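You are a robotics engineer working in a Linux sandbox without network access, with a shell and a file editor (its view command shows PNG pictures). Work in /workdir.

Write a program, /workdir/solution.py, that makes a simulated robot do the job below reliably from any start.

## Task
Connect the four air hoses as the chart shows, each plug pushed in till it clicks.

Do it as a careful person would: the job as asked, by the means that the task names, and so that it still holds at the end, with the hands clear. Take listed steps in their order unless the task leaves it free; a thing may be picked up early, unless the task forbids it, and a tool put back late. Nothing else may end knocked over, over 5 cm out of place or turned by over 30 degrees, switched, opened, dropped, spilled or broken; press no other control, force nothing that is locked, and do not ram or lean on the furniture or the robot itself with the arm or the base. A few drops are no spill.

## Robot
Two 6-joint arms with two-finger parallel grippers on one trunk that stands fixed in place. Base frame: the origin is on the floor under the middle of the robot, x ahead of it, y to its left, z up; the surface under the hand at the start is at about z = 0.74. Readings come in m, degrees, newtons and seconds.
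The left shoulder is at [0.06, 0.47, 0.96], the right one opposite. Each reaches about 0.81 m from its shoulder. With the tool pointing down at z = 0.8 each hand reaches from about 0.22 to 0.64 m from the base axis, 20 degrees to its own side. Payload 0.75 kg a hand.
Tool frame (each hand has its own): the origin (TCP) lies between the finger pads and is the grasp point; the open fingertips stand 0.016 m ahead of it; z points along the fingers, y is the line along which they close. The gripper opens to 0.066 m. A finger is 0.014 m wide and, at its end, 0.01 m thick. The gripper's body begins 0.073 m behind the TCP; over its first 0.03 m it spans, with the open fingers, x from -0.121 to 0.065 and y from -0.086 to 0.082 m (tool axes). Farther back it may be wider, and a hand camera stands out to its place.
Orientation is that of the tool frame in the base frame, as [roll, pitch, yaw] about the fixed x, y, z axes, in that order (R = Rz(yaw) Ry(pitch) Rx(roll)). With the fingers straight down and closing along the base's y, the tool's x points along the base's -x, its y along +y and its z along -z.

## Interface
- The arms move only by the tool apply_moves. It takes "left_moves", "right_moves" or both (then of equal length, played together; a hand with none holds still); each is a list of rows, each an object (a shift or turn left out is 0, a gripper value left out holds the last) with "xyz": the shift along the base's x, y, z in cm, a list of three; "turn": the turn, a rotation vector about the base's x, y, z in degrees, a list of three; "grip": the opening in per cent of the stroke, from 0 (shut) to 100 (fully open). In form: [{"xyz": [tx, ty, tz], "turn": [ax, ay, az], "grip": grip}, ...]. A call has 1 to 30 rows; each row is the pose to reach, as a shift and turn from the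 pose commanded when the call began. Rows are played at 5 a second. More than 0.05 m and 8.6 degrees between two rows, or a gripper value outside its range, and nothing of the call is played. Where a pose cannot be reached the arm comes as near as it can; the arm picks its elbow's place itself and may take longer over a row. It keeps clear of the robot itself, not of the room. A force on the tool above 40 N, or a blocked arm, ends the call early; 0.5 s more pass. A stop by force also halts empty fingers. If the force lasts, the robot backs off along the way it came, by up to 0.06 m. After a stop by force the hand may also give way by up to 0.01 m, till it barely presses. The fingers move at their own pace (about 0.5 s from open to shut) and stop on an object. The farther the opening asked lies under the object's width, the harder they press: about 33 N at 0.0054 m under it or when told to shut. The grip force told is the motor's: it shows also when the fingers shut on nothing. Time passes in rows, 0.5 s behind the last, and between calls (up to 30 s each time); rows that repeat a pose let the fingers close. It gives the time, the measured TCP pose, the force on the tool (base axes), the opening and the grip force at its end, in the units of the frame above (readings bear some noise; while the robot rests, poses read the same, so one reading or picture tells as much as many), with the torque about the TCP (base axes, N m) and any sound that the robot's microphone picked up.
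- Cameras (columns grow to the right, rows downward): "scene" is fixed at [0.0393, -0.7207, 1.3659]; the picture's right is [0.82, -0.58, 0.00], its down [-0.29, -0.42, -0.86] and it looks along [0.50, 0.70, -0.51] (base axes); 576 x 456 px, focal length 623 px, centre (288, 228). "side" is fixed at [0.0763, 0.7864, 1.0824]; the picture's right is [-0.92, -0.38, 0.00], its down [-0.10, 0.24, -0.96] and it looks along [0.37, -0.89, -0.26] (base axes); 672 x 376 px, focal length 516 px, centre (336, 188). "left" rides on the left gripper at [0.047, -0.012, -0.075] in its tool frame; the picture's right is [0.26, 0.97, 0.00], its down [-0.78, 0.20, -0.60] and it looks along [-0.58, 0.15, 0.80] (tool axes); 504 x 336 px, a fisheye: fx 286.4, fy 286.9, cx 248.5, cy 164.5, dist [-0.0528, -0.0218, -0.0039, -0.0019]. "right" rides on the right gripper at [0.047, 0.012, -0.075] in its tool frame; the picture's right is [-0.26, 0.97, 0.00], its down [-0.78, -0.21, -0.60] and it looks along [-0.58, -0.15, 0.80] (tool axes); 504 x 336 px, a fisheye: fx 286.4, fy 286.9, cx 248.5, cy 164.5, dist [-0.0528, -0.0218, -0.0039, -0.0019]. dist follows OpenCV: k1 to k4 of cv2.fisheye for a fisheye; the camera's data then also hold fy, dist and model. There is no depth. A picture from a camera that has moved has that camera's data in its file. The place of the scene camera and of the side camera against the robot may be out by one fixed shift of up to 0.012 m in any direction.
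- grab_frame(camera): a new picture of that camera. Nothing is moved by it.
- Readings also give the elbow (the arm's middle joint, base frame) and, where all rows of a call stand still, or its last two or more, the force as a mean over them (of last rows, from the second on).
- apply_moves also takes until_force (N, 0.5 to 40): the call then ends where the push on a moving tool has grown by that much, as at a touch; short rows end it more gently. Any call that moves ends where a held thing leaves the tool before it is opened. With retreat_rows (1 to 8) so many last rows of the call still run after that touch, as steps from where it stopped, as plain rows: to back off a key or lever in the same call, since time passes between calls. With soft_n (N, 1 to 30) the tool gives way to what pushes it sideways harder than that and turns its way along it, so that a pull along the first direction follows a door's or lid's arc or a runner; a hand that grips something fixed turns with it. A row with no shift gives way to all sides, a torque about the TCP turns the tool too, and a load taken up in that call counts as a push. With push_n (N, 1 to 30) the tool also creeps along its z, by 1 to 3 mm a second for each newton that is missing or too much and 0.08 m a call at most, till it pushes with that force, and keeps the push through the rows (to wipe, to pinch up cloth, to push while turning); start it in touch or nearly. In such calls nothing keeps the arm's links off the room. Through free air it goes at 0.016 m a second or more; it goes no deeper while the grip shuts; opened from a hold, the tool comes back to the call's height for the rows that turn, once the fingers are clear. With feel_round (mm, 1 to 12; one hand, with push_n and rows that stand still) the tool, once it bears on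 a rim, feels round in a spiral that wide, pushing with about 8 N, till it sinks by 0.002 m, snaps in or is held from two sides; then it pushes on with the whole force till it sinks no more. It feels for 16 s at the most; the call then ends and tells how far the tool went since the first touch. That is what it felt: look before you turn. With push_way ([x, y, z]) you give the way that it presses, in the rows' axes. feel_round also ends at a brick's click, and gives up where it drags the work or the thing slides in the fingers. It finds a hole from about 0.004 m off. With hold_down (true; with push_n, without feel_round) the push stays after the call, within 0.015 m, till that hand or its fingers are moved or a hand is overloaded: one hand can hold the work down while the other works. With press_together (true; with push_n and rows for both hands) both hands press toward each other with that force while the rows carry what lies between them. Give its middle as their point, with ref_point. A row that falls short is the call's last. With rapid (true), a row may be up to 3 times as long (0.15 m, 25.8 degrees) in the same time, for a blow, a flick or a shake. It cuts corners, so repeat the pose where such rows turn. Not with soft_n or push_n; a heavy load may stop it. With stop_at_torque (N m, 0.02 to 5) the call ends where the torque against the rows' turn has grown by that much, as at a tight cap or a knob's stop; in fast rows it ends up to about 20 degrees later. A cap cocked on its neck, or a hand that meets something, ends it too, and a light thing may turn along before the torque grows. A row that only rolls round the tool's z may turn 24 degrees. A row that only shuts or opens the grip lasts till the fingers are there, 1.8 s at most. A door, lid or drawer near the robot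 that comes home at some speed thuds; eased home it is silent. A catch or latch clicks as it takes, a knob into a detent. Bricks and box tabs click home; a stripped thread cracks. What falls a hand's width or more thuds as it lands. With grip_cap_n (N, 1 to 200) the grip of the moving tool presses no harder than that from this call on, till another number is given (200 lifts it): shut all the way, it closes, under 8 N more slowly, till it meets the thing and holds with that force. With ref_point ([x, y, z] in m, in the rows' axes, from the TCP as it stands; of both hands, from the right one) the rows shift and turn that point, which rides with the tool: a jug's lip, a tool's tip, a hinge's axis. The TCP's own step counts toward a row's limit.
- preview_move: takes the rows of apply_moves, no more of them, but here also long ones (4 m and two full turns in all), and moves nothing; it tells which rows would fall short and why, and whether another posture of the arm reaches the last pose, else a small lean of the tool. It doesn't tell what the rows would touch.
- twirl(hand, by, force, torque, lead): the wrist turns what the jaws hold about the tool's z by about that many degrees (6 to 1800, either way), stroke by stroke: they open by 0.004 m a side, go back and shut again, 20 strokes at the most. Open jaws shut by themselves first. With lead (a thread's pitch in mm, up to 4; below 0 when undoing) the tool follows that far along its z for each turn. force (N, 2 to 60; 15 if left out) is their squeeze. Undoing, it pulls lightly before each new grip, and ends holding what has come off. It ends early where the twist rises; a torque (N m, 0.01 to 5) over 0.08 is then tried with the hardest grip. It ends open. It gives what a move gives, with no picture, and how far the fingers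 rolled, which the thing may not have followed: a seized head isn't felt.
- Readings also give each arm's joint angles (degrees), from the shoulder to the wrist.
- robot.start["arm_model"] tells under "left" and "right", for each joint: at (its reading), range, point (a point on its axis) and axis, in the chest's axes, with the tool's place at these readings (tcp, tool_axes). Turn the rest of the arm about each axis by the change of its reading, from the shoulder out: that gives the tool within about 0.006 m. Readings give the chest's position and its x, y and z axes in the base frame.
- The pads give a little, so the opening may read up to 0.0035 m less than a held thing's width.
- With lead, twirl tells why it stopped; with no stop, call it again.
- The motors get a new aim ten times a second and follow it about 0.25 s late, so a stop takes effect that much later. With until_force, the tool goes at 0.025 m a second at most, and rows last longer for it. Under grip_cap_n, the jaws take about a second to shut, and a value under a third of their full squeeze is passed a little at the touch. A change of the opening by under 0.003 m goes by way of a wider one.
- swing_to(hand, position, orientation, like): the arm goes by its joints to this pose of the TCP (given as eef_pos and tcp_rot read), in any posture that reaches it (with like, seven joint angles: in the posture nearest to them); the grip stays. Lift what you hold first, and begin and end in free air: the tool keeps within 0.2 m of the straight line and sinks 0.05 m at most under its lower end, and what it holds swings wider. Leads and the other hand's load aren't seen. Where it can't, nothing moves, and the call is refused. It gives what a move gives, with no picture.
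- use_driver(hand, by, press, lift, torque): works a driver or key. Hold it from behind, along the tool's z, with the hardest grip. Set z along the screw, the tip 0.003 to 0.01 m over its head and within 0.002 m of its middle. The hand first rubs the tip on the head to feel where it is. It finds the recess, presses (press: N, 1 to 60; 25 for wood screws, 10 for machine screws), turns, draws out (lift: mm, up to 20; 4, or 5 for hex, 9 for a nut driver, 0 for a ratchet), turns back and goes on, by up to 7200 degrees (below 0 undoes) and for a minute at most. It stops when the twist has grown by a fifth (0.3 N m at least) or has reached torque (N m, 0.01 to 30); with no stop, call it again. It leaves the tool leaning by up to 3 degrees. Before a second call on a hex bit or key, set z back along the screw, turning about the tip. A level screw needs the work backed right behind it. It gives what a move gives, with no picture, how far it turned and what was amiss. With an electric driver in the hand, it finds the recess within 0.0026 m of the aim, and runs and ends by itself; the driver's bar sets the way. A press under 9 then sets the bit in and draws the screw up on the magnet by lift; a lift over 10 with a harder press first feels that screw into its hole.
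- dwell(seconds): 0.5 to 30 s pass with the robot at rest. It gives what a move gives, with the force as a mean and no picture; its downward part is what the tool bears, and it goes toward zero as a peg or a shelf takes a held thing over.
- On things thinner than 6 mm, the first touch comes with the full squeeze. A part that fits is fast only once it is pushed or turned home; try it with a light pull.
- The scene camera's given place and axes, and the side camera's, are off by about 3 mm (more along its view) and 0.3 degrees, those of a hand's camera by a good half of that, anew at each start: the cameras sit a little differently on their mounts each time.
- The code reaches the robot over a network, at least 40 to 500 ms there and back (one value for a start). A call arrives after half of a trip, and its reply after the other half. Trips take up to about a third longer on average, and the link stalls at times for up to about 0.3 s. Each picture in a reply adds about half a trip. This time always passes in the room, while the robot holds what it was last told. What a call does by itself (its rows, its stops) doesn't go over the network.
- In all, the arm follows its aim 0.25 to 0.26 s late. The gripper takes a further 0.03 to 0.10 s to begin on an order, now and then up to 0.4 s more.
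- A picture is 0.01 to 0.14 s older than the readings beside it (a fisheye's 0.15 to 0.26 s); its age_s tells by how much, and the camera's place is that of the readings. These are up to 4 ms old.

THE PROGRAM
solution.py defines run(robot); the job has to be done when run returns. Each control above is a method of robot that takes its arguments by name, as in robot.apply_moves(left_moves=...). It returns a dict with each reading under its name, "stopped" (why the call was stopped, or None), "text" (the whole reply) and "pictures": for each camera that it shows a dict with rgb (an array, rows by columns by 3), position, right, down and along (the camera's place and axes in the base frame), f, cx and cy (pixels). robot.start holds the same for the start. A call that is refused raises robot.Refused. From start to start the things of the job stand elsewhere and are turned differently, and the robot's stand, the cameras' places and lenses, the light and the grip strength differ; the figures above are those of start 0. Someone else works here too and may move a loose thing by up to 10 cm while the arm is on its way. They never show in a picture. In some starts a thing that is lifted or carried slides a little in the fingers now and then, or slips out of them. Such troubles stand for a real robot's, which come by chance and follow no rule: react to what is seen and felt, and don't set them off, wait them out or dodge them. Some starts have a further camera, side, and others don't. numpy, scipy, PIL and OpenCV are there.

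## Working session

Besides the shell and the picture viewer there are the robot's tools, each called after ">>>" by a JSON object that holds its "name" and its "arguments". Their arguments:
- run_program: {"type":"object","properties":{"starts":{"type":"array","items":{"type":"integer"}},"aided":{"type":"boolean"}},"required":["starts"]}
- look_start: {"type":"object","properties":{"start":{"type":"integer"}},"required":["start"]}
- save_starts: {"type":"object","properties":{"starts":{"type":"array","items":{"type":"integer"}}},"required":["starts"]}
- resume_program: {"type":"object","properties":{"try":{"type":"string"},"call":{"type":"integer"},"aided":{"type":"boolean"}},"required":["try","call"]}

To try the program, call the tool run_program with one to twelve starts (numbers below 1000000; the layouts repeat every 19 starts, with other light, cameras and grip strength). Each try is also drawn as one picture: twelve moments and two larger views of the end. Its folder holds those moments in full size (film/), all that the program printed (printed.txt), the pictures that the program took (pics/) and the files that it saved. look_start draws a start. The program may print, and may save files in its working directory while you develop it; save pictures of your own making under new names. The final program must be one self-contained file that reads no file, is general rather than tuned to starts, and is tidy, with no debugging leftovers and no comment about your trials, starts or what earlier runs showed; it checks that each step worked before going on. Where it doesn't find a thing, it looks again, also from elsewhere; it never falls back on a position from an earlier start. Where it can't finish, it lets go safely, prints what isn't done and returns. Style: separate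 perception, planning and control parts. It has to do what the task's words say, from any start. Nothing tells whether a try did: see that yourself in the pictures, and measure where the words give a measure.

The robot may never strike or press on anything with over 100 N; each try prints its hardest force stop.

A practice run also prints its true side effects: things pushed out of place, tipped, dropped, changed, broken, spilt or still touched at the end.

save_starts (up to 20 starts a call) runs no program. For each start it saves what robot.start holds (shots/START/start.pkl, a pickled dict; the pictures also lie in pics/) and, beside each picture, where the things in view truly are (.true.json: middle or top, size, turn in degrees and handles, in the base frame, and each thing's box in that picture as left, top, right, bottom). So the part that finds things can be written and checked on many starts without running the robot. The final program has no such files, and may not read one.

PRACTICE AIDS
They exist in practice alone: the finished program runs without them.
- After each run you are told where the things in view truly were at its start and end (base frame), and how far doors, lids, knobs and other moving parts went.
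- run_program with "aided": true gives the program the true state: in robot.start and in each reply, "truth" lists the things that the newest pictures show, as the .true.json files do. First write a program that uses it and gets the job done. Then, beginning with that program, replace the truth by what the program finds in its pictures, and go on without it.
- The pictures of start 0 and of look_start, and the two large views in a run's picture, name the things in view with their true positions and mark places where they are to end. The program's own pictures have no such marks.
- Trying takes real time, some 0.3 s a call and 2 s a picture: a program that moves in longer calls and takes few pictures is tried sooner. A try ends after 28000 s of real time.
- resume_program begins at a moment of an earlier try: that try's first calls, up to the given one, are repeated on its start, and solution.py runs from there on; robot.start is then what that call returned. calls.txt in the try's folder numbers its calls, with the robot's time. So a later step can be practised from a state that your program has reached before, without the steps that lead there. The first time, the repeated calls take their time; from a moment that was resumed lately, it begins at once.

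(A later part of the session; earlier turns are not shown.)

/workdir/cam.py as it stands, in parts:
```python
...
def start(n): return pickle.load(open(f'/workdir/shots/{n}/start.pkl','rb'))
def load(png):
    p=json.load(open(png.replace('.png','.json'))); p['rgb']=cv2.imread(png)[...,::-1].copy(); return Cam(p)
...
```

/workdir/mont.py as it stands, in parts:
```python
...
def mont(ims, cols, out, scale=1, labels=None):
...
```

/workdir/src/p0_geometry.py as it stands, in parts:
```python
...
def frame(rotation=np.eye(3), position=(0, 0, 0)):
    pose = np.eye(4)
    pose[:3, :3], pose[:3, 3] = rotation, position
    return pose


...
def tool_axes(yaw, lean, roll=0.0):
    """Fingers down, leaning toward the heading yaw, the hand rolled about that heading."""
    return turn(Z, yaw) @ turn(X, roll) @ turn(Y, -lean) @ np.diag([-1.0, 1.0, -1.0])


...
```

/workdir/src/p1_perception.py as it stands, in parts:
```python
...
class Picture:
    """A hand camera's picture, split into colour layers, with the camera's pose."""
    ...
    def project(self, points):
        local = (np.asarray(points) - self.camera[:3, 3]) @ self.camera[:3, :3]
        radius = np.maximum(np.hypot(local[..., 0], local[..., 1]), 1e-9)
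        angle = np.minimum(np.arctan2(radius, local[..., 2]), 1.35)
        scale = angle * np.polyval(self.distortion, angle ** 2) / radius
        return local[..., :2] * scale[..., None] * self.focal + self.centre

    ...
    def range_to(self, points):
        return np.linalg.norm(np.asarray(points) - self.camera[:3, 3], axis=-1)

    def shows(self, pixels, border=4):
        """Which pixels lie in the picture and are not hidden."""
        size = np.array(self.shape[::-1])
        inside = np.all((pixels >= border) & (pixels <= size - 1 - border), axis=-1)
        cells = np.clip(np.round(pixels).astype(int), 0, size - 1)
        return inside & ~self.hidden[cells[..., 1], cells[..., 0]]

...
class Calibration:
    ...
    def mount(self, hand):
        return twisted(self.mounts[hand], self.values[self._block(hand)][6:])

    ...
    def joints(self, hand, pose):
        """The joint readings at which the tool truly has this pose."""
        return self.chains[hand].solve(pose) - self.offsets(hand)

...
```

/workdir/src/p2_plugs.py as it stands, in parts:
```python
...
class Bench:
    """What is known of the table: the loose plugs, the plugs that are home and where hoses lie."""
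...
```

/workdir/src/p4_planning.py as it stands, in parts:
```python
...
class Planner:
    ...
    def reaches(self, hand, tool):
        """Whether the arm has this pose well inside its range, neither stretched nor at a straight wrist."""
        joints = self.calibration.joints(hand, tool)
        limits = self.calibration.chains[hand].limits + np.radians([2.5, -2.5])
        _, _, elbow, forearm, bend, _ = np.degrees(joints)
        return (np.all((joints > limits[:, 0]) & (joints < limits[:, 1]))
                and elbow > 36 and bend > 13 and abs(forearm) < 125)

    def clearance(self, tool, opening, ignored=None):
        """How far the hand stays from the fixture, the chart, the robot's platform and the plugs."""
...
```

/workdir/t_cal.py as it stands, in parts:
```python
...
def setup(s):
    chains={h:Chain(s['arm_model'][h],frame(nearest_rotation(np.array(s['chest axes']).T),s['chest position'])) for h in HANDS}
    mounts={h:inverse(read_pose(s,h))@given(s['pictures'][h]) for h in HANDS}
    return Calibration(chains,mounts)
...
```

View /workdir/start0/pics/000_scene.png

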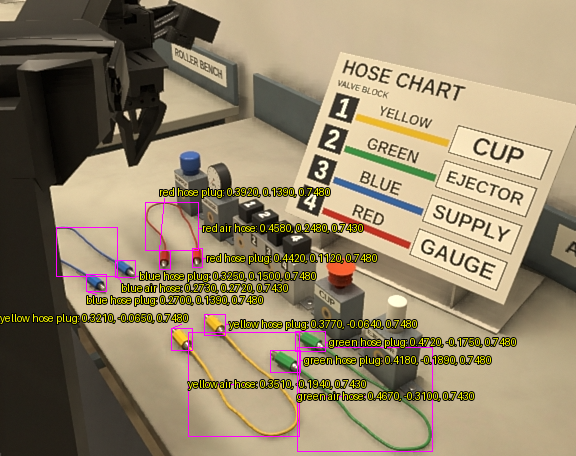

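```bash
cd /workdir && cat t_cal.py t_plan.py t_chartgeo.py t_lack.py cam.py mont.py; ls runs/006_start1 runs/005_start4 runs/003_start1; ls runs/006_start1/pics | head -80
```

```text
import pickle,time,sys
exec(open('src/p0_geometry.py').read()+open('src/p1_perception.py').read())
from mont import mont
np.set_printoptions(precision=2,suppress=True,linewidth=190)
def read_pose(s,h): return frame(Rotation.from_euler('xyz',s[h+'_tcp_rot'],degrees=True).as_matrix(),s[h+'_eef_pos'])
def given(p): return frame(nearest_rotation(np.array([p['right'],p['down'],p['along']]).T),p['position'])
def setup(s):
    chains={h:Chain(s['arm_model'][h],frame(nearest_rotation(np.array(s['chest axes']).T),s['chest position'])) for h in HANDS}
    mounts={h:inverse(read_pose(s,h))@given(s['pictures'][h]) for h in HANDS}
    return Calibration(chains,mounts)
def views(run):
    L=pickle.load(open(f'runs/{run}/log.pkl','rb')); last=None; out=[]
    for tag,r in L:
        if 'left_eef_pos' in r: last=r
        for c,p in r['pictures'].items():
            if c in HANDS: out.append((c,p,last))
    return L[0][1],out
def look(cal,h,p,r,verbose=True):
    q=cal.chains[h].solve(read_pose(r,h)); T=cal.tool(h,q)
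    pic=Picture(p,T@cal.mount(h),T,r[h+'_width'])
    sp=cal.spread(h,q); start=None; F=cal.fixture
    sd=np.sqrt(np.diag(sp))
    if sd[:3].max()>0.003:
        start=match_rings(pic,F,sp,5 if sd[:3].max()>0.012 else 2)
        if start is None:
            if verbose: print(h,'no rings',sd*1000)
            return pic,None
    fit=fit_face(pic,F,sp*4,[],start)
    if fit is None or fit.edges<25 or fit.support<0.5:
        if verbose: print(h,'no fit',fit and (fit.edges,fit.support))
        return pic,None
    tw=twist_between(F,fit.pose)
    cal.add_view(h,q,inverse(pic.camera)@fit.pose,fit.information)
    if verbose: print(h,fit.edges,'%.2f'%fit.support,'sd',sd[:3]*1000,'tw',tw[:3]*1000,np.degrees(tw[3:]),'fix',cal.fixture[:3,3]*1000,'%.2f'%np.degrees(heading(cal.fixture)),np.degrees(cal.offsets(h)))
    pic.tool=cal.tool(h,q); pic.camera=pic.tool@cal.mount(h)
    return pic,fit
if __name__=='__main__':
  for run in sys.argv[1:]:
    s,V=views(run); cal=setup(s); ims=[]
    for h,p,r in V:
        t=time.time(); pic,fit=look(cal,h,p,r)
        im=p['rgb'][...,::-1].copy(); im[pic.hidden]=(90,0,90)
        for c,col in zip(COLOURS,((0,0,255),(0,255,255),(0,255,0),(255,0,0))): im[pic.masks[c]]=col
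        for u in pic.project(carry(cal.fixture,FACE_EDGES[0])): cv2.circle(im,tuple(np.round(u).astype(int)),0,(255,255,0))
        ims.append(im)
    print(cal.values[6:12]*1000,cal.values[18:24]*1000, np.sqrt(np.diag(cal.covariance))*1000)
    mont(ims[:20],4,'v/a.png',0.85)
from t_cal import *
exec(open('src/p2_plugs.py').read()+open('src/p4_planning.py').read())
from cam import truth
YC=dict(zip(range(19),[0,.1,-.05,0,-.1,.05,.05,.05,-.05,0,-.1,0,0,-.05,-.1,0,-.05,0,-.1]))
WIRING={'yellow':(2,6),'green':(3,7),'blue':(4,0),'red':(5,1)}
def desc(g):
    R=g.tool[:3,:3]; return '%s cost %.1f open %.3f sq %d z %s'%(g.hand,g.cost,g.opening,g.square,R[:,2])
for n in map(int,sys.argv[1:]):
    s=pickle.load(open(f'shots/{n}/start.pkl','rb')); cal=setup(s)
    cal.values[24]=(0.555 if n in(9,11,12,15,17) else 0.505)-0.53; cal.values[25]=YC[n]
    b=Bench(); pl=Planner(cal,b)
    for t in truth(n):
        if 'plug' in t['name']:
            c=t['name'].split()[0]; yaw=np.radians((t['yaw']+90)%180-90+(90 if c in('yellow','green') else -90))
            b.loose.append(Plug(c,twisted(lying_pose(*t['centre'][:2],yaw),np.r_[-0.003,0,0,0,0,0]),1,0.2))
    print('layout',n,len(b.loose),cal.fixture[:2,3])
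    for k in range(20):
        t=time.time(); st=pl.next_step(WIRING)
        if st is None: print('   STUCK' if b.loose else '   done',[(p.colour,p.pose[:2,3]) for p in b.loose]); break
        p=st.plug; roll=None if st.spot is not None else np.degrees(pl.inserting_roll(st.grasp.hand,st.port,st.grasp.held))
        print('  ',p.colour,p.pose[:2,3],'%.0f'%np.degrees(heading(p.pose)),'port',st.port,desc(st.grasp),'roll',roll,'' if st.spot is None else ('spot',st.spot[:2,3],round(np.degrees(heading(st.spot)))),'%.1fs'%(time.time()-t))
        pl.handed_over=None
        if st.spot is None: b.loose.remove(p); b.home[st.port]=p.colour
        else: p.pose=st.spot; pl.handed_over=p
from t_cal import *
from cam import *
from scipy.optimize import least_squares
obs=[]
for n in range(19):
    s=start(n); T=[t for t in truth(n) if 'chart' in t['name']]
    if not T: continue
    t=T[0]; print(n,t)
    c=Cam(s['pictures']['scene']); rgb=c.rgb.astype(float); r,g,b=np.moveaxis(rgb,2,0); v=rgb.max(2)+10
    L={'yellow':(np.minimum(r,g)-b)/v>0.5,'green':(g-np.maximum(r,b))/v>0.2,'blue':(b-r)/v>0.3,'red':(r-np.maximum(g,b))/v>0.5}
    F=frame(turn(Z,np.radians((t['yaw']+180+45)%90-45)),(*t['centre'][:2],0.74))
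    for k,(col,m) in enumerate(L.items()):
        nn,lab,st,ce=cv2.connectedComponentsWithStats(m.astype(np.uint8))
        u=c.proj(carry(F,(0,0.03,0.2-0.05*k))); 
        if nn<2: continue
        j=1+np.argmin(np.linalg.norm(ce[1:]-u,axis=1)+1000*(st[1:,4]<120)); P=np.argwhere(lab==j)[:,::-1].astype(float)
        if P.min()<3 or P[:,0].max()>572: continue
        mu=P.mean(0); w,V=np.linalg.eigh(np.cov(P.T)); d=V[:,1]*np.sign(V[0,1]); h=np.sqrt(3*w[1])
        if n in (0,4,5,6,13,14,16,7,10,1): obs.append((n,k,c,F,mu-h*d,mu+h*d))
def pt(p,k,e): 
    s=p[2]-k*p[3]; return np.array([p[0]+s*np.sin(p[1]),p[4+e],s*np.cos(p[1])])
ns=sorted({o[0] for o in obs})
def res(p): return np.concatenate([c.proj(carry(F,pt(p,k,e))+p[6+3*ns.index(n):9+3*ns.index(n)])-u for n,k,c,F,a,b in obs for e,u in enumerate((a,b))]+[p[6:]/0.005])
r=least_squares(res,np.r_[-0.05,0.4,0.22,0.055,0.13,-0.05,np.zeros(3*len(ns))],loss='soft_l1',x_scale=0.01); p=r.x
print(p[:6]*1000,np.degrees(p[1]),np.median(np.abs(r.fun)))
ims=[]
for n in (13,14):
    _,_,c,F,_,_=[o for o in obs if o[0]==n][0]
    ys,ss=np.meshgrid(np.arange(0.22,-0.22,-0.0005),np.arange(0.37,0.06,-0.0005))
    G=carry(F,np.dstack([p[0]+ss*np.sin(p[1]),ys,ss*np.cos(p[1])]))+p[6+3*ns.index(n):9+3*ns.index(n)]
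    u=c.proj(G).astype(np.float32); im=cv2.remap(c.rgb[...,::-1],u[...,0],u[...,1],cv2.INTER_CUBIC)
    for y in np.arange(-0.2,0.21,0.02): x=int((0.22-y)/0.0005); cv2.line(im,(x,0),(x,700),(255,0,255),1); cv2.putText(im,'%d'%round(y*1000),(x,610),0,0.4,(255,0,0),1)
    for z in np.arange(0.08,0.37,0.02): x=int((0.37-z)/0.0005); cv2.line(im,(0,x),(900,x),(255,0,255),1); cv2.putText(im,'%d'%round(z*1000),(0,x),0,0.4,(255,0,0),1)
    ims.append(im)
mont(ims,2,'v/a.png')
from t_cal import *
for run,n in (('009_start9',9),('009_start12',12)):
  cal=setup(pickle.load(open(f'shots/{n}/start.pkl','rb'))); O=pickle.load(open(f'runs/{run}/out.pkl','rb'))
  for h in HANDS:
    ch=cal.chains[h]; R=[o for o in O if o[1]==h]
    A=np.array([o[2] for o in R]); Q=np.array([o[3] for o in R]); lack=np.degrees(A-Q); dq=np.degrees(np.diff(Q,axis=0,prepend=Q[:1])); da=np.degrees(np.diff(A,axis=0,prepend=A[:1]))
    G=[];JJ=[]
    for q in Q:
        T,ax,pt=ch.posture(q); g=np.zeros(6)
        for p,m,k in ((0.5*(pt[1]+pt[2]),0.8,2),(0.5*(pt[2]+pt[4]),0.9,4),(carry(T,(0,0,-0.11)),0.9,6)):
            g[:k]+=(np.cross(ax,p-pt)@Z*m*9.81)[:k]
        G.append(g); JJ.append(np.cross(ax,carry(T,(0,0,0.01))-pt))
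    G=np.array(G); res=np.zeros_like(lack); print(run,h,'g range',G.min(0),G.max(0))
    for j in range(6):
        ok=(np.abs(dq[:,j])>0.15)&(np.sign(dq[:,j])==np.sign(da[:,j])); w=np.sign(dq[:,j])
        M=np.c_[np.ones(len(w)),w,G[:,j],w*G[:,j]]
        if j in(0,3,5): M=M[:,:2]
        if j==4: M=M[:,:3]
        c=np.linalg.lstsq(M[ok],lack[ok,j],rcond=None)[0]; res[:,j]=(lack[:,j]-M@c)*ok
        print('  ',j,np.round(c,3).tolist(),'rms %.3f'%res[ok,j].std(),ok.sum())
    e=np.array([J.T@np.radians(r)*1000 for J,r in zip(JJ,res)]); tag=np.array([o[0] for o in R])
    for t in ('far','x','z'): print('   ',t,np.sqrt((e[tag==t]**2).mean(0)))
    P=np.array([carry(ch.forward(q),(0,0,0.01))-carry(ch.forward(a),(0,0,0.01)) for a,q in zip(A,Q)])*1000
    idx=[i for i in range(2,len(R)) if tag[i]=='x' and tag[i-1]=='x']
    print('    step-to-step change of error',np.sqrt((np.array([P[i]-P[i-1] for i in idx])**2).mean(0)))
    if n==9 and h=='left': print(P[20:30]); print(np.array([o[4] for o in R])[20:30]); print(np.degrees(Q[20:30]))
import numpy as np, cv2, json, pickle
class Cam:
    def __init__(s,p):
        s.pos=np.array(p['position'],float)
        R=np.array([p['right'],p['down'],p['along']],float).T
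        u,_,vt=np.linalg.svd(R); s.R=u@vt
        s.f=p['f']; s.fy=p.get('fy',p['f']); s.cx=p['cx']; s.cy=p['cy']
        s.k=np.array(p['dist']) if p.get('model')=='fisheye' else None
        s.rgb=p.get('rgb')
    def proj_c(s,c):
        c=np.asarray(c,float)
        if s.k is None:
            return np.stack([s.f*c[...,0]/c[...,2]+s.cx,s.fy*c[...,1]/c[...,2]+s.cy],-1)
        r=np.hypot(c[...,0],c[...,1]); th=np.arctan2(r,c[...,2]); t2=th*th
        d=th*(1+t2*(s.k[0]+t2*(s.k[1]+t2*(s.k[2]+t2*s.k[3]))))/np.maximum(r,1e-12)
        return np.stack([s.f*c[...,0]*d+s.cx,s.fy*c[...,1]*d+s.cy],-1)
    def proj(s,P): return s.proj_c((np.asarray(P,float)-s.pos)@s.R)
    def ray_c(s,uv):
        uv=np.asarray(uv,float); x=(uv[...,0]-s.cx)/s.f; y=(uv[...,1]-s.cy)/s.fy
        if s.k is None:
            d=np.stack([x,y,np.ones_like(x)],-1); return d/np.linalg.norm(d,axis=-1,keepdims=True)
        rd=np.hypot(x,y); th=rd.copy()
        for _ in range(20):
            t2=th*th; th=rd/(1+t2*(s.k[0]+t2*(s.k[1]+t2*(s.k[2]+t2*s.k[3]))))
        q=np.sin(th)/np.maximum(rd,1e-12)
        return np.stack([x*q,y*q,np.cos(th)],-1)
    def ray(s,uv): return s.ray_c(uv)@s.R.T
    def on_z(s,uv,z):
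        d=s.ray(uv); return s.pos+d*((z-s.pos[2])/d[...,2])[...,None]
def start(n): return pickle.load(open(f'/workdir/shots/{n}/start.pkl','rb'))
def load(png):
    p=json.load(open(png.replace('.png','.json'))); p['rgb']=cv2.imread(png)[...,::-1].copy(); return Cam(p)
def truth(n):
    import glob
    seen={}
    for f in glob.glob(f'/workdir/shots/{n}/pics/*.true.json'):
        for t in json.load(open(f))['things']: seen[(t['name'],tuple(t['centre']))]=t
    return list(seen.values())
import cv2, numpy as np, sys
def mont(ims, cols, out, scale=1, labels=None):
    h=max(i.shape[0] for i in ims); w=max(i.shape[1] for i in ims)
    rows=(len(ims)+cols-1)//cols
    M=np.zeros((rows*h,cols*w,3),np.uint8)
    for k,i in enumerate(ims):
        if i.ndim==2: i=cv2.cvtColor(i,cv2.COLOR_GRAY2BGR)
        i=i.copy()
        if labels: cv2.putText(i,str(labels[k]),(4,16),0,0.55,(255,0,255),2)
        M[k//cols*h:k//cols*h+i.shape[0],k%cols*w:k%cols*w+i.shape[1]]=i
    if scale!=1: M=cv2.resize(M,None,fx=scale,fy=scale,interpolation=cv2.INTER_CUBIC if scale>1 else cv2.INTER_AREA)
    cv2.imwrite(out,M)
if __name__=='__main__':
    out=sys.argv[1]; cols=int(sys.argv[2]); sc=float(sys.argv[3])
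    mont([cv2.imread(f) for f in sys.argv[4:]],cols,out,sc,[ '/'.join(f.split('/')[-3:]).replace('/pics','').replace('.png','') for f in sys.argv[4:]])
runs/003_start1:
calls.txt
film
film.png
log.pkl
pics
printed.txt
solution.py

runs/005_start4:
calls.txt
film
film.png
log.pkl
pics
printed.txt
solution.py

runs/006_start1:
calls.txt
film
film.png
pics
printed.txt
solution.py
000_left.json
000_left.png
000_right.json
000_right.png
000_scene.json
000_scene.png
000_side.json
000_side.png
003_left.json
003_left.png
006_left.json
006_left.png
008_left.json
008_left.png
011_left.json
011_left.png
013_left.json
013_left.png
016_left.json
016_left.png
018_left.json
018_left.png
022_right.json
022_right.png
024_right.json
024_right.png
027_right.json
027_right.png
030_right.json
030_right.png
032_right.json
032_right.png
035_right.json
035_right.png
037_right.json
037_right.png
040_right.json
040_right.png
041_left.json
041_left.png
043_right.json
043_right.png
046_right.json
046_right.png
049_right.json
049_right.png
051_right.json
051_right.png
058_right.json
058_right.png
064_right.json
064_right.png
065_left.json
065_left.png
067_right.json
067_right.png
070_right.json
070_right.png
075_left.json
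075_left.png
077_left.json
077_left.png
085_left.json
085_left.png
096_left.json
096_left.png
097_right.json
097_right.png
100_left.json
100_left.png
102_left.json
102_left.png
105_left.json
105_left.png
107_left.json
107_left.png
113_left.json
113_left.png
121_left.json
121_left.png
```

```bash
cd /workdir && tail -75 runs/008_start1/solution.py; cat runs/008_start1/printed.txt | cut -c1-260 | tail -60
```

```text
        self.tool = chest @ frame(nearest_rotation(np.array(model["tool_axes"]).T), model["tcp"])
        self.ahead = turn(self.axes[0], -angles[0]) @ (self.points[4] - self.points[1])
        self.tool, self.axes, self.points = self.posture(-angles)
        self.wrist = carry(inverse(self.tool), self.points[4])

    def posture(self, angles):
        """The tool's pose, and each joint's axis and a point on it."""
        rotation, shift, axes, points = np.eye(3), np.zeros(3), [], []
        for axis, point, angle in zip(self.axes, self.points, angles):
            axes.append(rotation @ axis)
            points.append(rotation @ point + shift)
            rotation = rotation @ turn(axis, angle)
            shift = points[-1] - rotation @ point
        return frame(rotation, shift) @ self.tool, np.array(axes), np.array(points)

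    def forward(self, angles):
        return self.posture(angles)[0]

    def solve(self, pose):
        """Joint angles for a tool pose, elbow up and wrist bent down; stretched if out of reach."""
        axes, points = self.axes, self.points
        reach = carry(pose, self.wrist) - points[1]
        upper, fore = points[2] - points[1], points[4] - points[2]
        cosine = ((reach @ reach - upper @ upper - fore @ fore)
                  / (2 * np.linalg.norm(upper) * np.linalg.norm(fore)))
        elbow = np.arccos(np.clip(cosine, -1, 1)) - angle_about(axes[2], upper, fore)
        waist = angle_about(axes[0], self.ahead, reach)
        shoulder = angle_about(axes[1], upper + turn(axes[2], elbow) @ fore,
                               turn(axes[0], -waist) @ reach)
        arm = turn(axes[0], waist) @ turn(axes[1], shoulder) @ turn(axes[2], elbow)
        rest = arm.T @ pose[:3, :3] @ self.tool[:3, :3].T
        bend = np.arccos(np.clip(axes[5] @ rest @ axes[5], -1, 1))
        forearm = angle_about(axes[3], turn(axes[4], bend) @ axes[5], rest @ axes[5])
        rest = (turn(axes[3], forearm) @ turn(axes[4], bend)).T @ rest
        spin = angle_about(axes[5], axes[4], rest @ axes[4])
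        return np.array([waist, shoulder, elbow, forearm, bend, spin])


import pickle
np.set_printoptions(precision=2, suppress=True, linewidth=200)
def rp(r): return frame(Rotation.from_euler('xyz', r['left_tcp_rot'], degrees=True).as_matrix(), r['left_eef_pos'])
def run(robot):
    s = robot.start
    ch = Chain(s['arm_model']['left'], frame(nearest_rotation(np.array(s['chest axes']).T), s['chest position']))
    st = {'aim': ch.solve(rp(s)) + np.radians([0, 0.2, -0.3, 0, 0, 0])}; out = []
    def to(aim, tag, n=2, grip=None):
        o = ch.forward(st['aim']); rows = []
        for q in list(np.linspace(st['aim'], aim, n + 1)[1:]) + [aim] * 2:
            a, b = twist_between(o, ch.forward(q)).reshape(2, 3) @ o[:3, :3].T
            rows.append({'xyz': (100 * a).tolist(), 'turn': np.degrees(b).tolist()})
        if grip: rows[0]['grip'] = grip
        r = robot.apply_moves(left_moves=rows); st['aim'] = aim; q = ch.solve(rp(r))
        print(tag, rp(r)[:3, 3] * 1000, np.array(r['left_tcp_rot']), 'lack', np.degrees(aim - q), 'F', r.get('left_mean force'), r['left_torque'], r['stopped'], 'snap' in r['text'])
        out.append((tag, aim, q, r.get('left_mean force'), r['left_torque'])); return r
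    for i in range(9):
        r = to(ch.solve(moved(ch.forward(st['aim']), (0.003, 0, 0))), 'push', 1)
        if i == 4: break
    K = np.array([43, 265, 227, 10.4, 37, 10.4])
    base = st['aim'].copy(); q = ch.solve(rp(r)); T, ax, pt = ch.posture(q)
    P = carry(T, (0, 0, 0.007)); J = np.cross(ax, P - pt)
    print('J', J, np.degrees(J @ X * 10 / K))
    for f in (2, 4, 6, 8, 10, 12, 14, 16):
        r = to(base + J @ (f * X) / K, 'f%d' % f)
        if r['stopped']: break
    robot.grab_frame(camera='left')
    if not r['stopped']:
        for f in (8, 0): to(base + J @ (f * X) / K, 'f%d' % f)
        mid = base + J @ (3 * X) / K
        for j, amp in enumerate((3, 1.5, 1.5, 4, 3, 3)):
            for sg in (1, -1):
                r = to(mid + np.eye(6)[j] * np.radians(amp) * sg, 'j%d%+d' % (j, sg))
                if r['stopped']: break
            if r['stopped']: break
    robot.grab_frame(camera='left')
    pickle.dump(out, open('out.pkl', 'wb'))
push [467.9  24.4 792.8] [178.4  37.7 177.8] lack [-0.05  0.59 -1.01  0.22  0.21 -0.36] F [0.39, -1.69, -4.76] [0.17, -0.02, 0.02] None False
push [471.2  24.7 794.9] [178.5  37.7 177.9] lack [ 0.01  0.86 -1.13  0.1   0.18 -0.22] F [-1.7, 1.85, -3.63] [0.16, -0.09, 0.05] None False
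push [472.3  22.5 797.6] [178.9  37.7 178. ] lack [-0.2   1.2  -1.23 -0.1   0.22 -0.22] F [-4.66, 5.35, -1.61] [0.0, -0.08, -0.08] None False
push [472.4  19.2 800.1] [179.4  37.7 178.1] lack [-0.55  1.5  -1.3  -0.3   0.28 -0.32] F [-9.11, 10.23, -0.42] [-0.12, -0.06, -0.2] None False
push [472.6  16.8 802.5] [179.7  37.7 178.1] lack [-0.87  1.84 -1.49 -0.42  0.28 -0.41] F [-12.28, 13.87, 2.06] [-0.1, 0.0, -0.17] None False
J [[-0.45 -0.42 -0.  ]
 [-0.09  0.14 -0.61]
 [-0.17  0.26 -0.34]
 [-0.12 -0.02 -0.09]
 [-0.02  0.21 -0.02]
 [ 0.    0.    0.  ]] [-6.04 -0.19 -0.42 -6.6  -0.29  0.  ]
f2 [472.6  16.4 802.6] [179.1  37.8 177.4] lack [-2.16  1.66 -1.31 -1.63 -0.07  0.06] F [-14.49, 9.96, 2.24] [0.05, 0.36, 0.24] None False
f4 [472.7  15.2 803.3] [178.8  38.2 176.7] lack [-3.5   1.59 -1.38 -2.41 -0.01  0.13] F [-15.44, 4.62, 2.08] [0.16, 0.49, 0.4] None False
f6 [473.5  14.1 805.4] [177.9  39.1 175.4] lack [-4.94  1.54 -1.42 -2.46 -0.17  0.11] F [-24.63, 14.13, 4.82] [0.01, 0.52, 0.28] None False
f8 [475.8  13.9 807. ] [177.2  39.9 174.4] lack [-6.15  1.43 -1.41 -2.67 -0.17  0.1 ] F [-22.71, 6.67, 3.78] [0.21, 0.53, 0.5] None False
f10 [480.3  13.7 810.1] [176.4  41.1 173.1] lack [-7.24  1.34 -1.34 -2.41  0.02  0.11] F [-24.34, 6.41, 3.86] [0.07, 0.6, 0.33] None False
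f12 [482.2  12.8 812.5] [176.2  41.7 172.5] lack [-8.41  1.37 -1.35 -3.03  0.18  0.14] F None [-0.09, -0.11, -0.16] stopped in row 3 (left hand): the arm was blocked; the commanded pose is now the measured one False
```

```bash
cd /workdir && grep -n "push\|align\|end tip" runs/006_start1/printed.txt | cut -c1-220 | head -70; cat runs/007_start1/printed.txt | cut -c1-260 | tail -30
```

```text
140:   align 0.044 shift [-0.09 -0.44  0.58] tip miss [0.92 0.29 0.04]
145:   align 0.026000000000000002 shift [ 0.05 -0.07  0.61] tip miss [-0.93 -0.38 -0.3 ]
154:   align 0.018000000000000002 shift [0.08 0.23 0.34] tip miss [ 0.41  1.13 -0.1 ]
156:   push 14.0 tip [-14.7    0.33   0.07] F [-7.5 11.4  3.4] None []
157:   push 11.0 tip [-13.36  -0.98   0.19] F [-9.1 13.4  3.2] None []
158:   push 8.0 tip [-13.08  -1.18   0.23] F [-13.1  16.2   6.5] None []
159:   push 5.0 tip [-7.32 -0.54  0.8 ] F [-11.8  15.4   6.6] None []
160:   push 2.0 tip [-6.37 -0.56  0.72] F [-12.7  13.5   7.7] None []
161:   push -1.0 tip [-5.52 -0.64  0.3 ] F [-17.6  19.9   9.6] None []
162:   push -4.0 tip [-5.03 -0.98 -0.05] F [-20.3  22.6   9.5] None []
163:   push -7.0 tip [-3.   -1.15 -1.27] F [-21.2  22.5  10.4] None []
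164:   push -10.0 tip [-0.69 -0.98 -1.14] F [-23.5  24.4  11.3] None ['heard: snap']
167:   end tip [-0.96 -0.3   1.  ]
/workdir/runs/007_start1 True ['stopped', 'text', 'time_s', 'left_eef_pos', 'left_tcp_rot', 'left_wrist_force', 'left_torque', 'left_width', 'left_grasp_force', 'left_joint angles', 'left_elbow', 'right_eef_pos', 'right_tcp_rot', 'right_wrist_force', 'right_to
start 173.9 [0.4663, 0.0232, 0.7924] [178.4, 37.7, 177.8] F [9.4, -15.6, -7.3] [0.23, 0.03, 0.19] 0.0155 None
     ["left joints allow a turn about the tool's z of: [260.0, -90.0]"]
feel 186.6 [0.4819, 0.0159, 0.8031] [179.2, 35.9, 171.4] F [3.6, -6.0, 0.4] [0.11, 0.11, 0.21] 0.0155 stopped in row 3 (left hand): the arm was blocked; the commanded pose is now the measured one
     ["left joints allow a turn about the tool's z of: [240.0, -100.0]", 'the left tool went since the first touch: [0.0099, 0.0002, 0.0018]', 'stops so far: 1', 'stopped in row 3 (left hand): the arm was blocked; the commanded pose is now the measured one']
rest 188.1 [0.4817, 0.016, 0.8029] [179.1, 35.9, 171.3] F [3.7, -6.1, 0.5] [0.14, 0.11, 0.19] 0.0155 None
     ["left joints allow a turn about the tool's z of: [240.0, -100.0]", 'stops so far: 1']
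open 189.4 [0.4819, 0.0161, 0.8029] [179.2, 36.0, 171.6] F [2.5, -2.5, -0.4] [0.09, 0.12, 0.15] 0.0267 None
     ["left joints allow a turn about the tool's z of: [240.0, -100.0]", 'stops so far: 1']
back 190.9 [0.4605, 0.0149, 0.8225] [178.6, 35.5, 170.7] F [7.8, -13.4, -6.9] [-0.19, -0.07, -0.22] 0.0267 None
     ["left joints allow a turn about the tool's z of: [240.0, -100.0]", 'stops so far: 1']
swing 192.1 [0.4198, 0.1016, 0.883] [178.6, 24.2, 179.2] F [7.1, -8.9, -3.8] [-0.16, -0.19, -0.18] 0.0267 None
     ['stops so far: 1']
rest 193.4 [0.4195, 0.1024, 0.883] [178.3, 24.1, 179.2] F [6.4, -10.3, -3.5] [-0.14, -0.17, -0.16] 0.0267 None
     ["left joints allow a turn about the tool's z of: [240.0, -110.0]", 'stops so far: 1']
swing 194.3 [0.4194, 0.1025, 0.8831] [178.3, 24.1, 179.2] F [7.6, -8.4, -3.8] [-0.15, -0.19, -0.15] 0.0267 None
     ['stops so far: 1']
swing 196.1 [0.2709, 0.2886, 1.0155] [179.3, 11.8, -179.9] F [5.3, -6.0, 1.0] [-0.11, -0.29, -0.07] 0.0267 None
     ['stops so far: 1']
rest 197.4 [0.2702, 0.2892, 1.015] [179.3, 11.7, -179.9] F [6.0, -5.9, 1.3] [-0.12, -0.25, -0.05] 0.0267 None
     ["left joints allow a turn about the tool's z of: [220.0, -120.0]", 'stops so far: 1']
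{'stopped': None, 'text': 'every row is in reach', 'every row is in reach': '', 'truth': [{'name': 'blue air hose', 'centre': [0.261, 0.288, 0.743], 'corners': [[0.209, 0.356, 0.742], [0.277, 0.182, 0.748], [0.324, 0.195, 0.748], [0.257, 0.373, 0.742]], 'top_z
```

```bash
cd /workdir && cat > t_look.py <<'EOF'
from t_cal import *
exec(open('src/p2_plugs.py').read()+open('src/p4_planning.py').read())
s=pickle.load(open('shots/0/start.pkl','rb')); cal=setup(s); cal.values[24]=0.505-0.53
pl=Planner(cal,Bench()); print(np.degrees(cal.chains['left'].limits).T)
ims=[];lab=[]
for x,y,z,yaw,lean in eval(sys.argv[1]):
    T=frame(tool_axes(np.radians(yaw),np.radians(lean)),(x,y,z)); q=cal.joints('left',T)
    print((x,y,z,yaw,lean),np.degrees(q),pl.reaches('left',T),'%.3f'%pl.clearance(T,0.066))
    pic=Picture(s['pictures']['left'],T@cal.mount('left'),T,0.066)
    xs,ys=np.meshgrid(np.arange(0.6,0.15,-0.003),np.arange(0.55,-0.55,-0.003),indexing='ij'); G=np.dstack([xs,ys,0*xs+0.748])
    ok=pic.shows(pic.project(G),10); r=pic.range_to(G)
    im=np.dstack([ok*(r<0.6)*120,ok*(r<0.5)*200,ok*(r<0.4)*255]).astype(np.uint8)
    im[np.abs(xs-0.505)<0.002]=(0,255,0); im[np.abs(xs-0.25)<0.002]=(0,255,0); im[np.abs(ys)<0.002]=(0,0,255); im[np.abs(np.abs(ys)-0.3)<0.002]=(0,0,255)
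    ims.append(im); lab.append(str((x,y,z,yaw,lean)))
mont(ims,3,'v/a.png',1,lab)
EOF
python3 t_look.py "[(0.27,0.29,1.02,0,12),(0.33,0.3,0.96,-90,0),(0.33,0.3,0.96,-75,0),(0.3,0.3,0.96,-60,0),(0.28,0.28,0.98,-45,0),(0.24,0.12,1.0,0,2),(0.24,0.12,0.98,0,-8),(0.26,0.05,0.96,-15,-5),(0.33,0.15,0.95,-75,0),(0.33,0.1,0.95,60,0),(0.3,0.2,0.95,45,0),(0.26,0.3,0.96,0,0)]"
```

```text
[[-175. -104.    2. -175. -105. -175.]
 [ 175.   70.  178.  175.  126.  175.]]
(0.27, 0.29, 1.02, 0, 12) [ 46.86 -20.54 119.42  -9.09  73.08  48.82] True 0.194
(0.33, 0.3, 0.96, -90, 0) [ 32.22  -4.11 114.32  -0.03  69.81 -57.84] True 0.164
(0.33, 0.3, 0.96, -75, 0) [ 32.22  -4.11 114.32  -0.03  69.82 -42.84] True 0.164
(0.3, 0.3, 0.96, -60, 0) [ 35.32  -8.65 119.28  -0.01  69.41 -24.74] True 0.146
(0.28, 0.28, 0.98, -45, 0) [ 40.81 -10.54 117.19   0.    73.39  -4.26] True 0.152
(0.24, 0.12, 1.0, 0, 2) [63.67  6.87 92.91 -1.78 79.35 63.92] True 0.162
(0.24, 0.12, 0.98, 0, -8) [59.28 10.77 91.88  6.98 81.55 57.93] True 0.144
(0.26, 0.05, 0.96, -15, -5) [62.93 24.99 74.15  3.76 84.26 47.38] True 0.132
(0.33, 0.15, 0.95, -75, 0) [ 49.85  14.27  92.42  -0.01  73.34 -25.21] True 0.153
(0.33, 0.1, 0.95, 60, 0) [ 53.87  21.6   81.34   0.04  77.05 113.79] True 0.161
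(0.3, 0.2, 0.95, 45, 0) [ 48.34   4.04 106.49   0.05  69.47  93.26] True 0.141
(0.26, 0.3, 0.96, 0, 0) [ 40.34 -14.6  125.18   0.03  69.45  40.26] True 0.138
```

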